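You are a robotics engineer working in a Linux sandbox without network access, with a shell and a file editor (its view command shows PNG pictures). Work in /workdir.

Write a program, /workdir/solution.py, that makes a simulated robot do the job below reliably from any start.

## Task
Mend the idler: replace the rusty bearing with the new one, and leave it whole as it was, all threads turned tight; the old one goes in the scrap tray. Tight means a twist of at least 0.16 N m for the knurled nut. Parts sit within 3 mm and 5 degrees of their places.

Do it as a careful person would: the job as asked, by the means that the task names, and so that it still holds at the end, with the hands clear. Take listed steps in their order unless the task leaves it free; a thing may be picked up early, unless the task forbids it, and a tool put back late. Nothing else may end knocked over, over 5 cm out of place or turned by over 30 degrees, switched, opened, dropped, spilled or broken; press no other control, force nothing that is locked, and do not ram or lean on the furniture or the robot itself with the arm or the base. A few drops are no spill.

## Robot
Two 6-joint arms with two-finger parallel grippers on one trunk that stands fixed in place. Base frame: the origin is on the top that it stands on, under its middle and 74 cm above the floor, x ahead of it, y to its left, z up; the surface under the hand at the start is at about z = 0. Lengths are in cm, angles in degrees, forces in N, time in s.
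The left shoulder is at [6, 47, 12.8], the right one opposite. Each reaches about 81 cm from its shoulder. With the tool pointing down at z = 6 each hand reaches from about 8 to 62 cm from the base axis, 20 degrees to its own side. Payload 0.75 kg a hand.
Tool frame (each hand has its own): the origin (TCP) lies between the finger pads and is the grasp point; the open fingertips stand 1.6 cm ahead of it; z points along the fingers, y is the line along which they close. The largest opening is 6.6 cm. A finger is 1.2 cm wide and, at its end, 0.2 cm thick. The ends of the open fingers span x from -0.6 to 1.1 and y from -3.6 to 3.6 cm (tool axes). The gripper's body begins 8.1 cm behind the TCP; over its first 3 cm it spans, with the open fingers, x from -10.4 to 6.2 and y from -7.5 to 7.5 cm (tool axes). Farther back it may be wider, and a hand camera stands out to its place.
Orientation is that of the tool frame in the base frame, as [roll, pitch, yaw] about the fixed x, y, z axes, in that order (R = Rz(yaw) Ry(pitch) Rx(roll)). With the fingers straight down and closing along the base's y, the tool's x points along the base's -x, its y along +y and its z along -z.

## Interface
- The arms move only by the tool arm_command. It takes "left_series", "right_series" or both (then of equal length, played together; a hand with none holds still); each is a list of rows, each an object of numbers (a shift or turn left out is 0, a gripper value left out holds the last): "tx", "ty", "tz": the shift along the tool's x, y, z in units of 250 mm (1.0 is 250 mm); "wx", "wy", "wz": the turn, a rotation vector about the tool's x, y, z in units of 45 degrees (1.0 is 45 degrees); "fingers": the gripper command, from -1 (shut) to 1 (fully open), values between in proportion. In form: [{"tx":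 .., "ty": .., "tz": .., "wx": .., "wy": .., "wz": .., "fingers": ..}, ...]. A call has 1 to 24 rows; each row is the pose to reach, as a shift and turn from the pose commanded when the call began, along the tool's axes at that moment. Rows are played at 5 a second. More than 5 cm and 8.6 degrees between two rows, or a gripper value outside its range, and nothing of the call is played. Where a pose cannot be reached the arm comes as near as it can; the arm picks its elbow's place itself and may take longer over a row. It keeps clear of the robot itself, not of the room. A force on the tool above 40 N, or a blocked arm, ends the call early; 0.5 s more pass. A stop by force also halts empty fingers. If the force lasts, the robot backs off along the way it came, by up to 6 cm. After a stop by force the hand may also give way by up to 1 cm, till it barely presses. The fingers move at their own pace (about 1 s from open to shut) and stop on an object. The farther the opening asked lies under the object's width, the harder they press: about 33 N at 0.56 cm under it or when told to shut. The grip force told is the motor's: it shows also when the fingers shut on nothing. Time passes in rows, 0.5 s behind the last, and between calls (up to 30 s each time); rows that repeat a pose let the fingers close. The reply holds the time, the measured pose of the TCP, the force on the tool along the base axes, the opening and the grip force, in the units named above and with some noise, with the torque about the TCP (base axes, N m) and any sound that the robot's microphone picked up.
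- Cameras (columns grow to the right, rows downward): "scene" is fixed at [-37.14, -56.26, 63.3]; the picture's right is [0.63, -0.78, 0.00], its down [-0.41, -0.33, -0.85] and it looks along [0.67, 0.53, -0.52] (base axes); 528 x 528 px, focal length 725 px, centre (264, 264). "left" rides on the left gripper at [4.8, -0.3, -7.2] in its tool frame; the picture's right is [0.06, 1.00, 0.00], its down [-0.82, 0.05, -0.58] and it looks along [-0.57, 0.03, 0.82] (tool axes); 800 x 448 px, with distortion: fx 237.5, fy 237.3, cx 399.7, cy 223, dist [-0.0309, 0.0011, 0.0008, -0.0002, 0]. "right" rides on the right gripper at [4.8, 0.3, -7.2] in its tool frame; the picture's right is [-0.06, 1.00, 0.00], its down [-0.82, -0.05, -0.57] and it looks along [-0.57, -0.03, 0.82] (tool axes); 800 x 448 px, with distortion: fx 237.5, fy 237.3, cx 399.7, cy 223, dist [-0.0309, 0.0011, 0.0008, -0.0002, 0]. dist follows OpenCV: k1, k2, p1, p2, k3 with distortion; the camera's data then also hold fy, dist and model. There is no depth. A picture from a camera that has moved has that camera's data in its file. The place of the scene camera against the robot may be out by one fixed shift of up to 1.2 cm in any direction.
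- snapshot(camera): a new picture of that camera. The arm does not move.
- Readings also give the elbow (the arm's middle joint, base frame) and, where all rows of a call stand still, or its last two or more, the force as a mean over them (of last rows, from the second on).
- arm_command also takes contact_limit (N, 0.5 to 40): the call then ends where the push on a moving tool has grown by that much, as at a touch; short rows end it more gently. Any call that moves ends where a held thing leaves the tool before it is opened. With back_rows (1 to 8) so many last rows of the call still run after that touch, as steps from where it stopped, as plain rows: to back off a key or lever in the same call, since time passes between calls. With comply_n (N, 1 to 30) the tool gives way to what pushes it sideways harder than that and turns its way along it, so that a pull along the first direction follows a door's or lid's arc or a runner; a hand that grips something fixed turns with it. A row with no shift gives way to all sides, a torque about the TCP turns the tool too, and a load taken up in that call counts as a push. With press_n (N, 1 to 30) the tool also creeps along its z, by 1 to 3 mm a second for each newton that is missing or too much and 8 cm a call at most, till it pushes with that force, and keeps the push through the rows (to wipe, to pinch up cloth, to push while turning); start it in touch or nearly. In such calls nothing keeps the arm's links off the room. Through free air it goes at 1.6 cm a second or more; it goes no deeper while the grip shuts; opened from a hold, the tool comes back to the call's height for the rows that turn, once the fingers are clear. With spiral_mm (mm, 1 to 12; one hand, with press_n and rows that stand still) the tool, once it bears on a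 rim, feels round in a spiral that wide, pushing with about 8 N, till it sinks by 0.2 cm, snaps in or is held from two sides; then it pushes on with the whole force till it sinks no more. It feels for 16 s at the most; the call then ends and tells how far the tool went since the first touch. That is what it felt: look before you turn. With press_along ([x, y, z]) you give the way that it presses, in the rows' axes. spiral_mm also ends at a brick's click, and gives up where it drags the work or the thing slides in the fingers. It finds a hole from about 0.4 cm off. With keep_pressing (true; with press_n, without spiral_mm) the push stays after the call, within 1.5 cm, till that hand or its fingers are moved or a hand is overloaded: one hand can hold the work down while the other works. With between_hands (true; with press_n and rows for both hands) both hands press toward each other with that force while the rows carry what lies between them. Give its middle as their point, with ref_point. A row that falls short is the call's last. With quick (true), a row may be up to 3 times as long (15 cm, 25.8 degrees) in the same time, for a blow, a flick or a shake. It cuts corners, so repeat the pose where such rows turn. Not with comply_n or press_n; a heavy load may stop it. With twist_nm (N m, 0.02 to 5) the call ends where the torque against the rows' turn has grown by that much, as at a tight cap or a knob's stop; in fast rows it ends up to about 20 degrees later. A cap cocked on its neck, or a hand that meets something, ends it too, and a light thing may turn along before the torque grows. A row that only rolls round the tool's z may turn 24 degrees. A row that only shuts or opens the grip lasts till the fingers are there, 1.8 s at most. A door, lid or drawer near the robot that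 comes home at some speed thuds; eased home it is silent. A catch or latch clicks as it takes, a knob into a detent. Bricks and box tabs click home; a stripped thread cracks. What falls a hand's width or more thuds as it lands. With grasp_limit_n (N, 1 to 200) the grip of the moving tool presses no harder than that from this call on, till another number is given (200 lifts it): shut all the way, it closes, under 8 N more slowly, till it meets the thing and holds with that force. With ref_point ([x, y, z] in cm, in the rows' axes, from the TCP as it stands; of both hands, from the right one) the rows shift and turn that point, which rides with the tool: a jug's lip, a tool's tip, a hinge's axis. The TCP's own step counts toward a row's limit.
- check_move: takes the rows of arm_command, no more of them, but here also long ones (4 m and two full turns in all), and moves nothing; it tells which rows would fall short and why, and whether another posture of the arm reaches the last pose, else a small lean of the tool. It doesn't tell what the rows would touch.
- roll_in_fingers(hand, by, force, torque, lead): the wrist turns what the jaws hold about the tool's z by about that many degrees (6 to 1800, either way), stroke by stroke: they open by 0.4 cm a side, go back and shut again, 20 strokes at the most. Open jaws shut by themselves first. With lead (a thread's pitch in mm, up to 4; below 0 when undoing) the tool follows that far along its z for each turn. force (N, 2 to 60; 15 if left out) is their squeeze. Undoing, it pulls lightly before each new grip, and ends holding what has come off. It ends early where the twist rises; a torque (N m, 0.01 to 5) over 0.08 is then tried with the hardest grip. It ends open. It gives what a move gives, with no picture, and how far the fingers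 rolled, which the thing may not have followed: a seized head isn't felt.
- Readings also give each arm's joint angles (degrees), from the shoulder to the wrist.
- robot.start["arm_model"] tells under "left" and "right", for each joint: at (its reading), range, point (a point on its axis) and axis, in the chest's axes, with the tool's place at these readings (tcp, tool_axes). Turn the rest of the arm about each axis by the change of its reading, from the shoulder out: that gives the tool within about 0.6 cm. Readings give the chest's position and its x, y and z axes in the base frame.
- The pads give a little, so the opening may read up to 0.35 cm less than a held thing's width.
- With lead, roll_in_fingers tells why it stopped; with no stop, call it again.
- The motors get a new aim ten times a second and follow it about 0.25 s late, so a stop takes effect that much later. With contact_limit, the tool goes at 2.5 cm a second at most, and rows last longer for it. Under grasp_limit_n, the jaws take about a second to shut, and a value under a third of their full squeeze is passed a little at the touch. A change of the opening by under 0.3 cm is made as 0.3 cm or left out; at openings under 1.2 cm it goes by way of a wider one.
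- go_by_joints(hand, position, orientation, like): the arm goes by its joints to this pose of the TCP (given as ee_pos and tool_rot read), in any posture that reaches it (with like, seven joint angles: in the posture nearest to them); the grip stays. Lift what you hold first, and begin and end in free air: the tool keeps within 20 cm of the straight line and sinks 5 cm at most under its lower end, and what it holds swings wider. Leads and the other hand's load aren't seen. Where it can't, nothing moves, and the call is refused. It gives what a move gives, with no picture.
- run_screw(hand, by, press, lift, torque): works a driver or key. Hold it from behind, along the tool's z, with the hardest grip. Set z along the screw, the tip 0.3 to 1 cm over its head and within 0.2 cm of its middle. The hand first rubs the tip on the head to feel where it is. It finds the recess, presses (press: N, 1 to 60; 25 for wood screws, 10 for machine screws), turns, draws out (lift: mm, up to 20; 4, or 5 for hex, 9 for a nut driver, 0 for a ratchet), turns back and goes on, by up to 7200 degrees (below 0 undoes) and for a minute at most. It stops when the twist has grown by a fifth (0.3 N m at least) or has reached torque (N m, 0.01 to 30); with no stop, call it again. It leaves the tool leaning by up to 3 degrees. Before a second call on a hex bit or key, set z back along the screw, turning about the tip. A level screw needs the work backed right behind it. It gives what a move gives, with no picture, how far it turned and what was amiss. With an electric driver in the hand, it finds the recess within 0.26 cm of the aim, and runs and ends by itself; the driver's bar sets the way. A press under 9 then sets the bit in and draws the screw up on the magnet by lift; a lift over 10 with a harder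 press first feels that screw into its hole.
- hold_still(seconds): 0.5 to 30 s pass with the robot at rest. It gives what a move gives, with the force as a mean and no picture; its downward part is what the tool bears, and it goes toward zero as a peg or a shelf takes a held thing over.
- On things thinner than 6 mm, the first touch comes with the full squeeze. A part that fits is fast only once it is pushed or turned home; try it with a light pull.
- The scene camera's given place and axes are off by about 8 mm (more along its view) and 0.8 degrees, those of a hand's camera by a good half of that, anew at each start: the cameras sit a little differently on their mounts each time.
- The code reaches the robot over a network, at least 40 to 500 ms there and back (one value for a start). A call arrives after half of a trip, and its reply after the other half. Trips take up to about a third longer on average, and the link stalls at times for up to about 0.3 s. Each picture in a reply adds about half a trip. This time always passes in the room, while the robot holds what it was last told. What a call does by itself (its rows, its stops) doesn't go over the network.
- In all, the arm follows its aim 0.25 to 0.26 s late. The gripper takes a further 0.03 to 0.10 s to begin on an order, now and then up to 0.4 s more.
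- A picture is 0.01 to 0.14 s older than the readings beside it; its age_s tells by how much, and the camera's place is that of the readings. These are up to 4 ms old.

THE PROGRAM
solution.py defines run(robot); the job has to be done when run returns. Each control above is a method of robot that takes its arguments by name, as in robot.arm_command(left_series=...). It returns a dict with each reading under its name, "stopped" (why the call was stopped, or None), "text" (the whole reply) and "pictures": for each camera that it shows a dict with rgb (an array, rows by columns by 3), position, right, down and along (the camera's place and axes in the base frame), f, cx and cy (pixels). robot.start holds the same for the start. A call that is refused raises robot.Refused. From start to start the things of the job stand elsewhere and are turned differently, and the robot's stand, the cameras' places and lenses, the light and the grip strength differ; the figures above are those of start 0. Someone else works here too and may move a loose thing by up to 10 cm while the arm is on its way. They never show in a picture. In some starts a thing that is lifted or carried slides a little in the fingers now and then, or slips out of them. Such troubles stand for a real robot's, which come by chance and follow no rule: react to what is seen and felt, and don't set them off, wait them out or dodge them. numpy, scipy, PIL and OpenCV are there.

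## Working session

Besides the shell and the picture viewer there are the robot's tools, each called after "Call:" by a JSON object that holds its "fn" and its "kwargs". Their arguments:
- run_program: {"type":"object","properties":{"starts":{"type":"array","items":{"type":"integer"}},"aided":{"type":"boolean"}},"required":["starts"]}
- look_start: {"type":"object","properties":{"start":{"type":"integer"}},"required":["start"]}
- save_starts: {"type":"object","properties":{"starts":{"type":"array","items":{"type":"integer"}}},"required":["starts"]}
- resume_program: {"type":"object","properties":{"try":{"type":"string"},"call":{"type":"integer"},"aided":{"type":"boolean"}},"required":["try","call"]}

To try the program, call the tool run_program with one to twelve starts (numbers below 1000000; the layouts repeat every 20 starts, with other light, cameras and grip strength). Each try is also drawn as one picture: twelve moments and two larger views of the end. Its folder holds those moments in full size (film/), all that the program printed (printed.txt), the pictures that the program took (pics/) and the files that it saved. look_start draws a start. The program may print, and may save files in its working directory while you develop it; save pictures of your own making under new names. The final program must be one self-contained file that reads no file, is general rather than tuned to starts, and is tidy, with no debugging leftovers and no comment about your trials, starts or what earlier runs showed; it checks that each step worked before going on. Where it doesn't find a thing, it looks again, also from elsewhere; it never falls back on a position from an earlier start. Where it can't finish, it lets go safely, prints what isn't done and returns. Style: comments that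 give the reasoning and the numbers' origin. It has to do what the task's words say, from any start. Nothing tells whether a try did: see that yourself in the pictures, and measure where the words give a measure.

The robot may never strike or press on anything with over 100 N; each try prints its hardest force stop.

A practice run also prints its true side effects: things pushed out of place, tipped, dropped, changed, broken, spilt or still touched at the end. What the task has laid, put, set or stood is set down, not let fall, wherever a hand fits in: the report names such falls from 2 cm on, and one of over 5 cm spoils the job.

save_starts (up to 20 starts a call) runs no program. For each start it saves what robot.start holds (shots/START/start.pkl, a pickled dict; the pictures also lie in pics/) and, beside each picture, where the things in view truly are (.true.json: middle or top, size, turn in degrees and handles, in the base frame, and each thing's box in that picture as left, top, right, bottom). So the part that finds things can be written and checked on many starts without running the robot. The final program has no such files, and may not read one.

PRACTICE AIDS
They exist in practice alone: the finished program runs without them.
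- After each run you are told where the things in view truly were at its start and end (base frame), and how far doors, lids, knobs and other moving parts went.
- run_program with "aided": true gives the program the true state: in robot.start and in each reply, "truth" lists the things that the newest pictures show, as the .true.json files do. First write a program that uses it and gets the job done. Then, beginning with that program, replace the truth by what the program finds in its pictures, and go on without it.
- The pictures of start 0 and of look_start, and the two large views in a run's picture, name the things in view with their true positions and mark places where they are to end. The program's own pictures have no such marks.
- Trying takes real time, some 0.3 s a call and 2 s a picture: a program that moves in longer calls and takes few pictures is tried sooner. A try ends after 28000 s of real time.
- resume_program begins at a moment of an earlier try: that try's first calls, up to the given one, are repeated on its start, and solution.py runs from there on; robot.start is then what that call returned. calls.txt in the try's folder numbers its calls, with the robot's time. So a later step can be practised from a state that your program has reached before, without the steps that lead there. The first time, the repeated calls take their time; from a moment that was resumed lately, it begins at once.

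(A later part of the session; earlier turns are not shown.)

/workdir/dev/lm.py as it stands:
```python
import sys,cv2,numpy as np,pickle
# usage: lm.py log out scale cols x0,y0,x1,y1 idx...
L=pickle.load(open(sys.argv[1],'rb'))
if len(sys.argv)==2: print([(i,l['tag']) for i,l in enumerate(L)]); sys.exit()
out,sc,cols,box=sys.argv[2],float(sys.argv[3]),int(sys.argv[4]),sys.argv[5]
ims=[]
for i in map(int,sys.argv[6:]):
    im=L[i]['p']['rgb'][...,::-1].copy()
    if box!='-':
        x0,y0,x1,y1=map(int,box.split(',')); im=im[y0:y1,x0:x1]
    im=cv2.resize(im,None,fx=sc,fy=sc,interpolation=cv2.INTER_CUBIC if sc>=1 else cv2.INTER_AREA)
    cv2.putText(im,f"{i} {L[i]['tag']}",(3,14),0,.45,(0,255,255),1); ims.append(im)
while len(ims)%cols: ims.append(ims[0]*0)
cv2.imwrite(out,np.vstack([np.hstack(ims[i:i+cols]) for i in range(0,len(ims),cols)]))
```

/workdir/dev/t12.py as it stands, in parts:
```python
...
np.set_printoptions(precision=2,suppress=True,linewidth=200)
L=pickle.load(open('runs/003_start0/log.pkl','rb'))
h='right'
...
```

View /workdir/tmp/a.png

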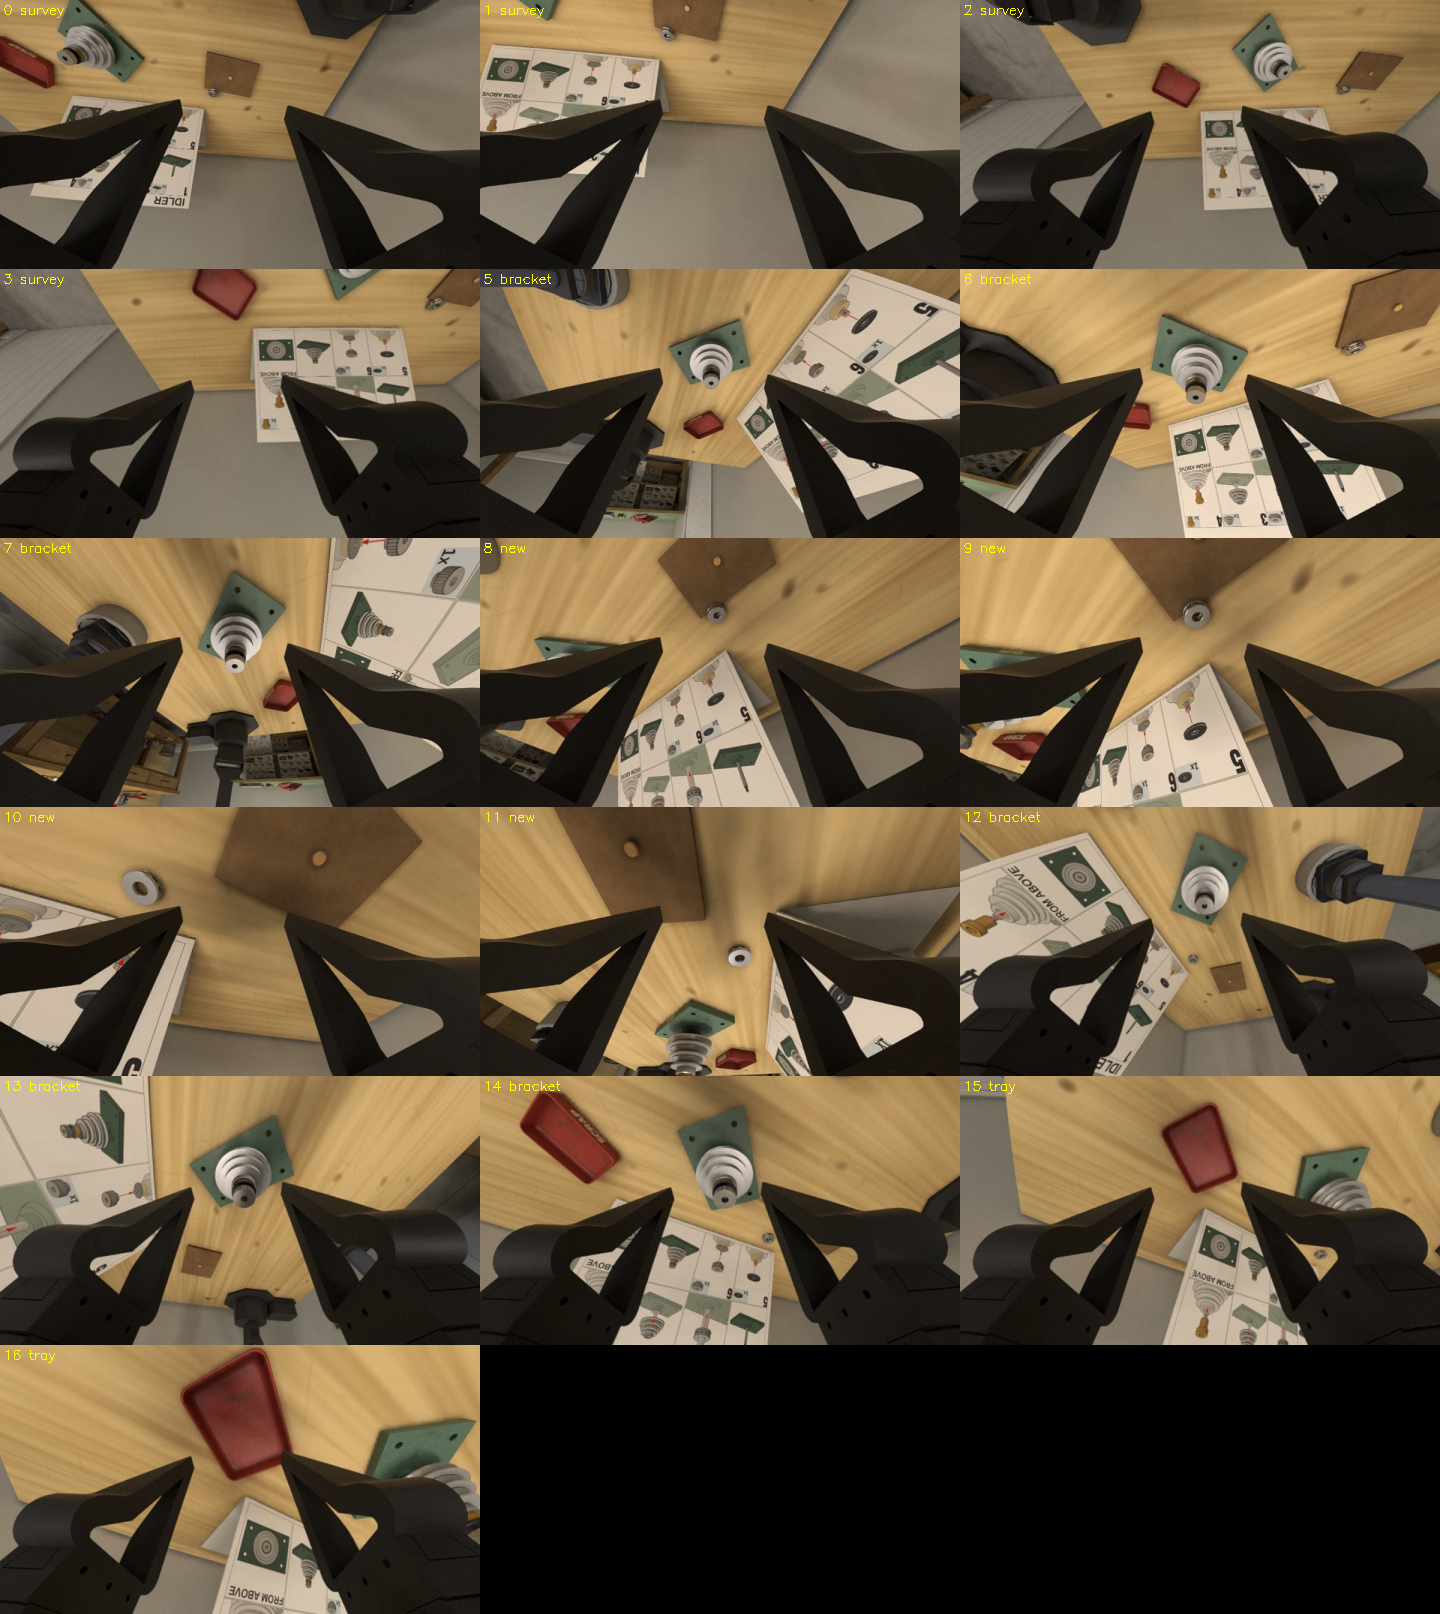

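```bash
cd /workdir && cat > dev/m2.py <<'EOF'
import sys,cv2,numpy as np,pickle
# usage: m2.py out scale cols box idxs(comma) logs...
out,sc,cols,box,idx=sys.argv[1],float(sys.argv[2]),int(sys.argv[3]),sys.argv[4],[int(i) for i in sys.argv[5].split(',')]
ims=[]
for f in sys.argv[6:]:
    L=pickle.load(open(f+'/log.pkl','rb'))
    for i in idx:
        im=L[i]['p']['rgb'][...,::-1].copy()
        if box!='-':
            x0,y0,x1,y1=map(int,box.split(',')); im=im[y0:y1,x0:x1]
        im=cv2.resize(im,None,fx=sc,fy=sc,interpolation=cv2.INTER_CUBIC if sc>=1 else cv2.INTER_AREA)
        cv2.putText(im,f"{f.split('_')[-1]} {i} {L[i]['tag']}",(3,14),0,.45,(0,255,255),1); ims.append(im)
while len(ims)%cols: ims.append(ims[0]*0)
cv2.imwrite(out,np.vstack([np.hstack(ims[i:i+cols]) for i in range(0,len(ims),cols)]))
EOF
python3 dev/m2.py tmp/a.png 0.85 2 0,0,800,230 0,2 runs/016_start{2,5,7,9,14,16,17,18,19}
python3 dev/m2.py tmp/b.png 1.6 5 310,50,490,190 9,10 runs/016_start{0,2,5,7,9,14,16,17,18,19}
```

```text
(no output)
```

View /workdir/tmp/a.png

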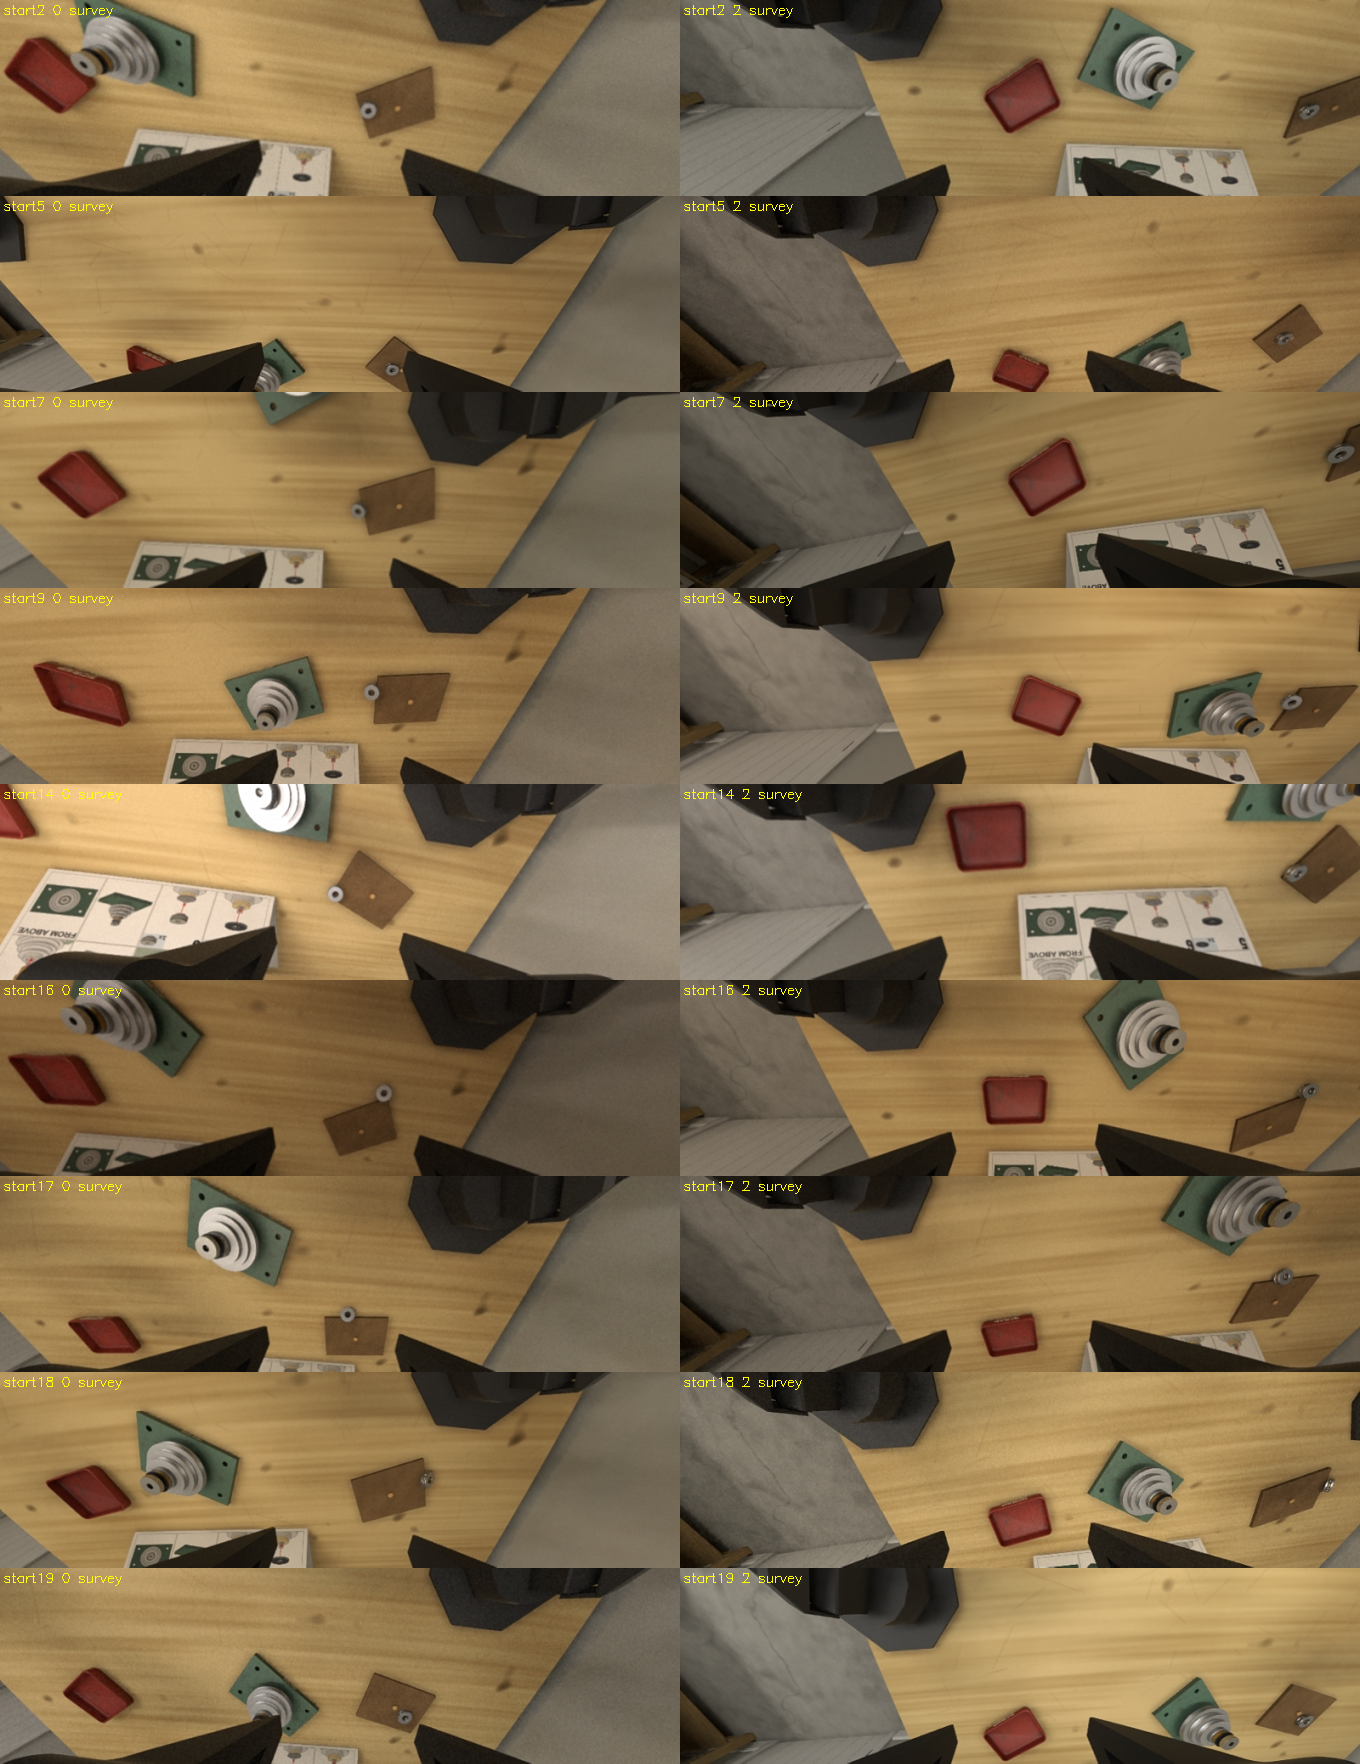

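View /workdir/tmp/b.png

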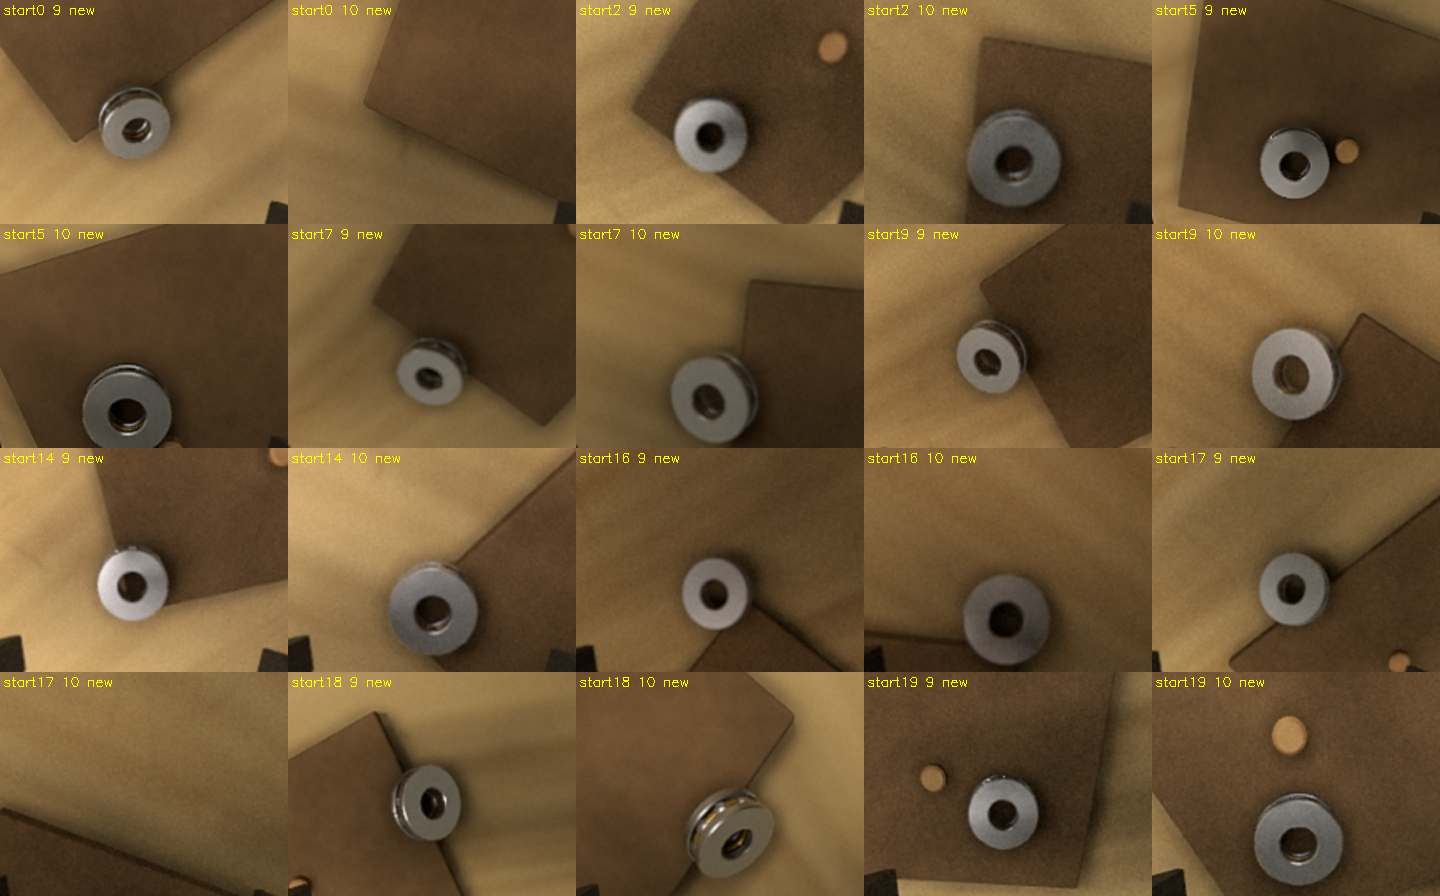

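```bash
cd /workdir && python3 dev/lm.py runs/011_start1/log.pkl tmp/a.png 1.2 4 250,40,550,330 0 1 2 19 20 21 22 23 24 25 26 27 28 30 31 32 33 34 35 36; python3 dev/lm.py runs/011_start1/log.pkl tmp/b.png 0.8 2 - 28 29 32 33 37 41 42 43
```

```text
(no output)
```

View /workdir/tmp/a.png

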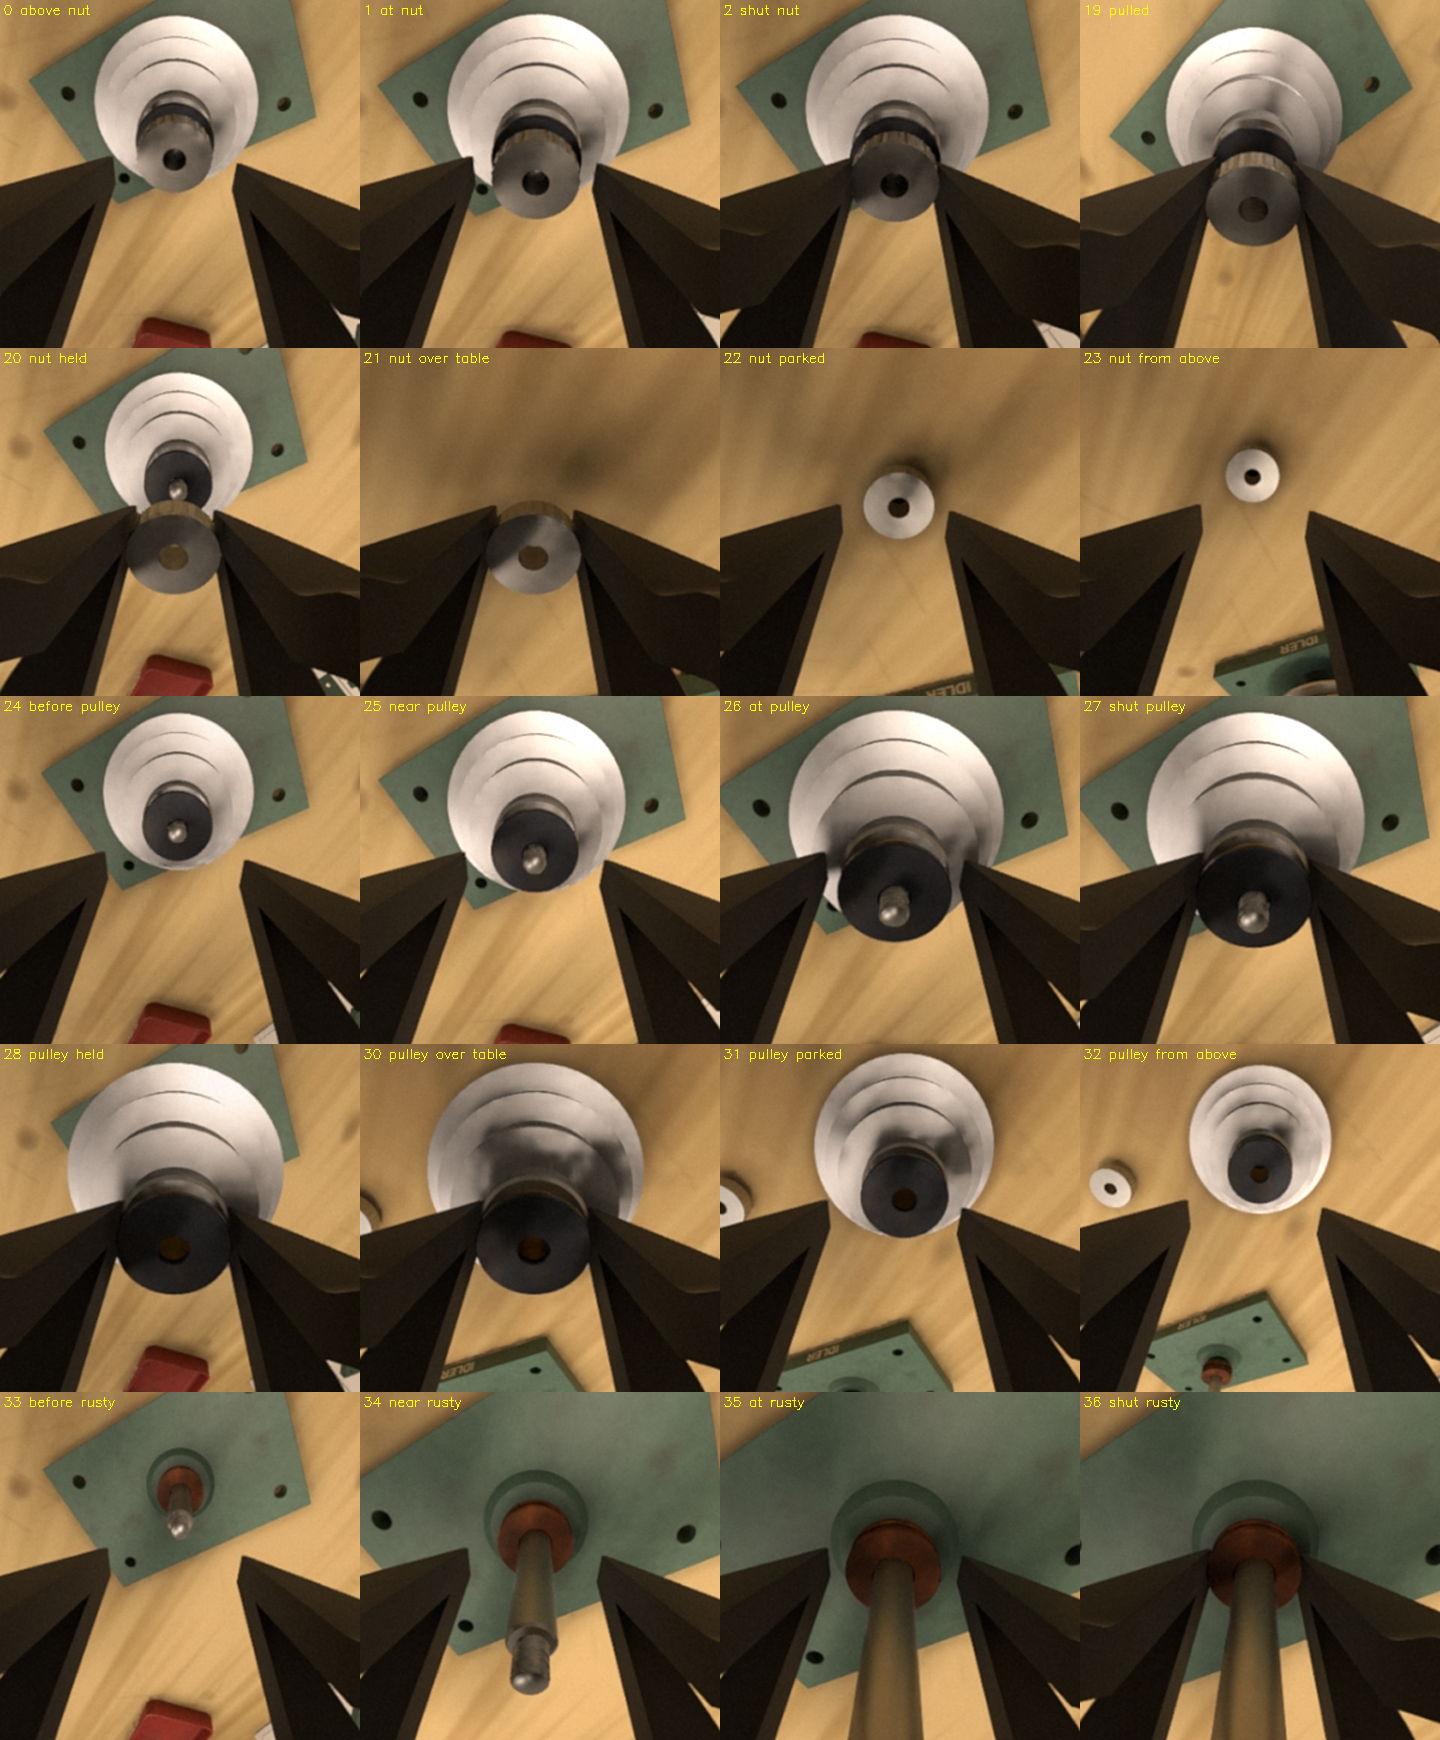

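View /workdir/tmp/b.png

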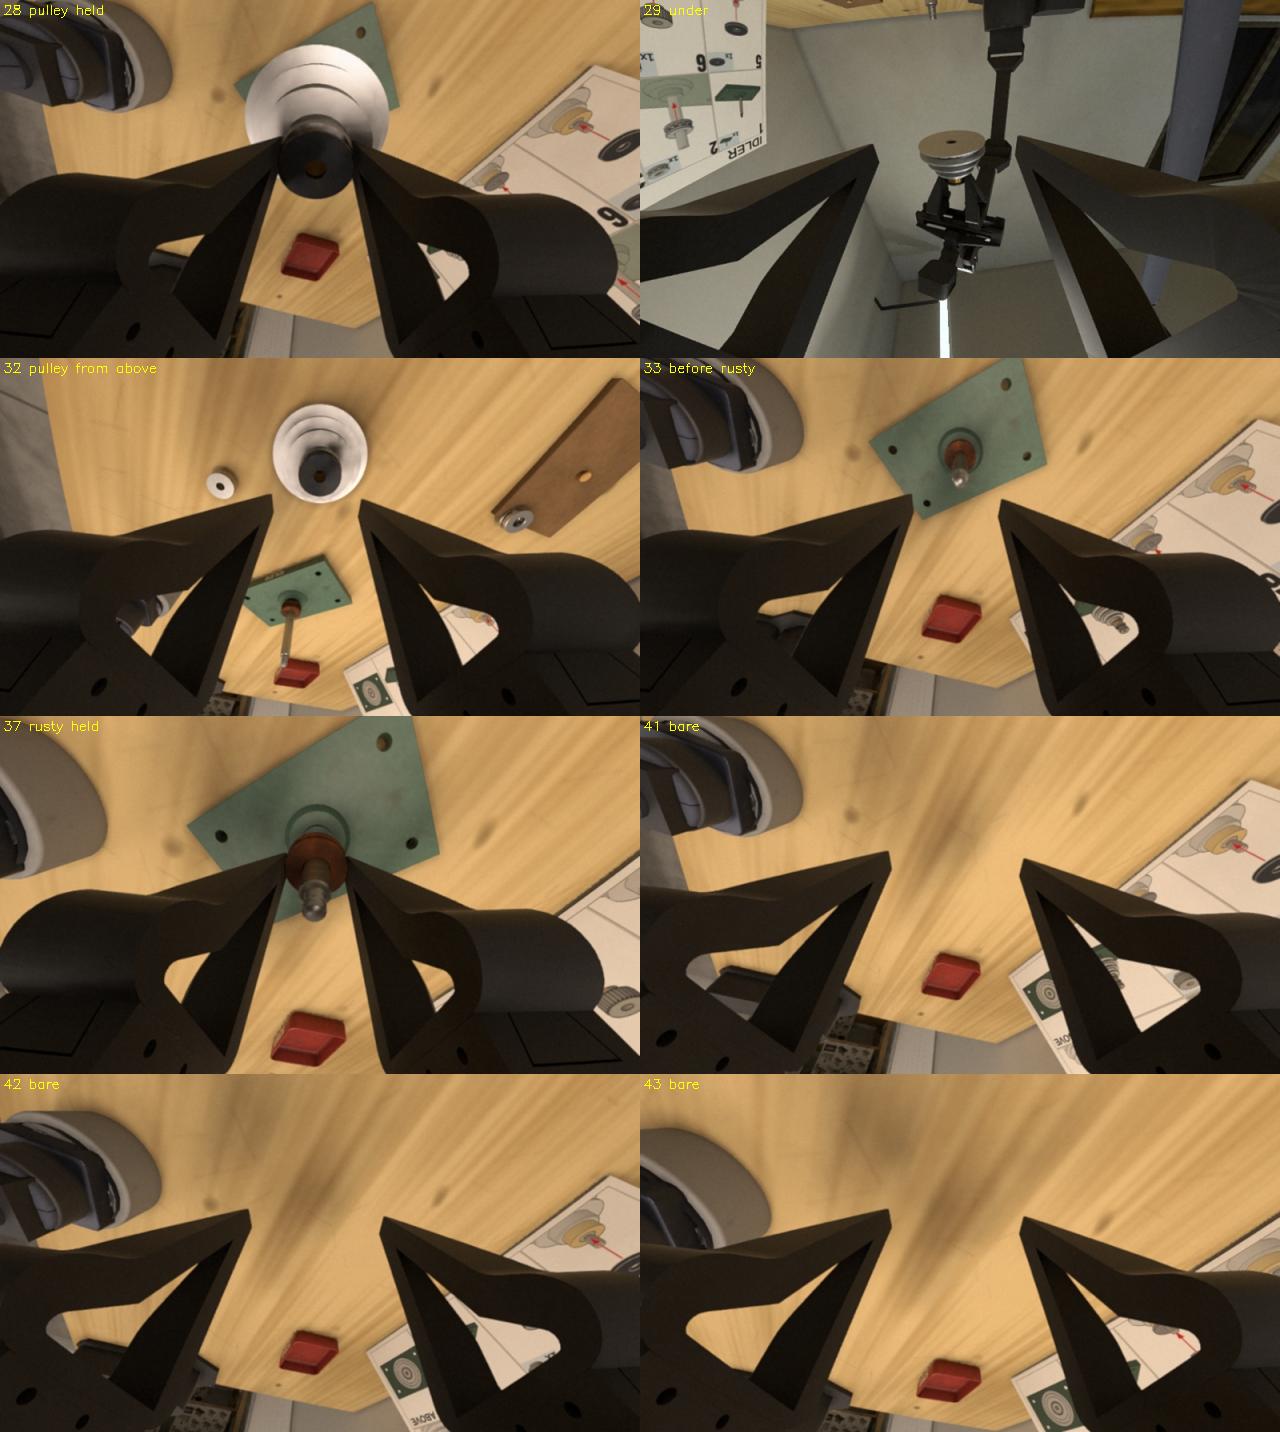

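```bash
cd /workdir && cat > dev/t13.py <<'EOF'
import json,glob,numpy as np,pickle
np.set_printoptions(precision=1,suppress=True,linewidth=200)
for s in range(20):
    TR={}
    for f in glob.glob(f'shots/{s}/pics/*.true.json'):
        d=json.load(open(f)); d=d if isinstance(d,list) else d.get('things',d)
        for t in d: TR[t['name']]=t
    if s==0: print(TR['pulley leaflet'],TR['spares board'],list(TR))
    g=lambda n:np.array(TR[n]['centre']) if n in TR else np.full(3,np.nan)
    b=g('spares board'); a=np.radians(TR['spares board']['yaw']); R=np.array([[np.cos(a),np.sin(a)],[-np.sin(a),np.cos(a)]])
    st=pickle.load(open(f'shots/{s}/start.pkl','rb'))
    print(s,'idler',g('idler bracket')[:2],round(TR['idler bracket']['yaw']),'leaf',g('pulley leaflet')[:2],round(TR['pulley leaflet']['yaw']),'board',b[:2],'new',R@(g('new bearing')-b)[:2],g('new bearing')[2],TR.get('new bearing',{}).get('tilt'),'tray',g('scrap tray')[:2],'cam',np.array(st['pictures']['scene']['position']))
EOF
python3 dev/t13.py; python3 dev/lm.py runs/011_start1/log.pkl tmp/a.png 4 1 300,140,500,400 29
```

```text
{'name': 'pulley leaflet', 'centre': [48.4, -5.3, 13.3], 'size': [42.0, 19.3, 26.5], 'yaw': -92.0, 'tilt': 0, 'foot_top_z': [0.0, 26.5], 'box': [-18, 65, 170, 220]} {'name': 'spares board', 'centre': [28.1, 24.3, 0.8], 'size': [14.0, 10.0, 1.5], 'yaw': -98.0, 'tilt': 0, 'foot_top_z': [0.0, 1.5], 'box': [68, -23, 231, 41]} ['idler bracket', 'new bearing', 'step pulley', 'flanged bush', 'end washer', 'knurled nut', 'scrap', 'scrap tray', 'spares board', 'pulley leaflet']
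0 idler [22.5 -7.5] -139 leaf [48.4 -5.3] -92 board [28.1 24.3] new [4.1 5.7] 1.1 28 tray [ 28.3 -32.2] cam [-37.1 -56.3  63.3]
1 idler [21.3  5.1] -130 leaf [55.7 -0.7] -97 board [42.7 35.7] new [ 6.5 -2.8] 1.5 0 tray [ 32.1 -24.5] cam [-15.8  48.7  78.4]
2 idler [19.1 -6.1] -112 leaf [45.4  4.1] -94 board [27.3 38.4] new [ 5.5 -1.7] 1.5 0 tray [ 23.8 -25.4] cam [-43.5 -60.5 105.6]
3 idler [22.4  7.9] -56 leaf [55.3 -0.3] -87 board [30.2 42.8] new [-3.8  0.9] 1.5 0 tray [ 33.  -22.7] cam [-58.3 -86.5 126.2]
4 idler [22.   5.2] -102 leaf [57.7  8.7] -86 board [36.6 34.6] new [-5.3  3.1] 1.5 0 tray [ 41.9 -18.9] cam [ -39.2 -108.8  116.8]
5 idler [41.   4.7] -57 leaf [62.3  1.2] -87 board [38.6 37.6] new [2.1 1. ] 1.5 0 tray [ 42.2 -27.1] cam [-48.5 -99.1 112.8]
6 idler [23.3  1.7] -159 leaf [49.3 -1.4] -89 board [30.  36.5] new [-1.5  4.4] 1.5 0 tray [ 29.8 -23.5] cam [-19.3 -43.1  77.7]
7 idler [ 5.5 20.3] -63 leaf [46.7  4. ] -88 board [24.5 39.2] new [ 7.9 -1.2] 1.1 26 tray [ 25.5 -21.4] cam [-33.4  52.8  68.2]
8 idler [23.5 17.2] -132 leaf [49.6 12.8] -92 board [31.3 35.6] new [-4.4  0.3] 1.5 0 tray [ 28.  -22.1] cam [ -8.9 -52.9  90.1]
9 idler [27.1 15.8] -76 leaf [47. 11.] -93 board [28.  42.4] new [ 8.  -2.3] 1.1 24 tray [ 25.8 -20.1] cam [-23.2  51.6  71.2]
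10 idler [26.4  3.2] -101 leaf [52.5 16. ] -83 board [28.1 42.1] new [ 2.3 -5.7] 1.2 29 tray [ 39.4 -20.9] cam [ 12.1 -79.2  38.2]
11 idler [23.7  5.9] -80 leaf [54.4 17. ] -89 board [33.9 34.7] new [-2.8  2.4] 1.5 0 tray [ 37.9 -28.4] cam [-18.4  28.1 133.4]
12 idler [26.5  7.8] -112 leaf [50.   8.9] -83 board [26.8 31.6] new [3.5 0.7] 1.5 0 tray [ 33.7 -26.7] cam [-30.2  42.   65.1]
13 idler [14.5  0.5] -76 leaf [55.2 22.5] -88 board [33.2 39. ] new [0.7 3.7] 1.5 0 tray [ 39.  -12.8] cam [-1.2 56.7 89.7]Traceback (most recent call last):
  File "/workdir/dev/t13.py", line 12, in <module>
    print(s,'idler',g('idler bracket')[:2],round(TR['idler bracket']['yaw']),'leaf',g('pulley leaflet')[:2],round(TR['pulley leaflet']['yaw']),'board',b[:2],'new',R@(g('new bearing')-b)[:2],g('new bearing')[2],TR.get('new bearing',{}).get('tilt'),'tray',g('scrap tray')[:2],'cam',np.array(st['pictures']['scene']['position']))
                                                                                                                  ~~^^^^^^^^^^^^^^^^^^
KeyError: 'pulley leaflet'
```

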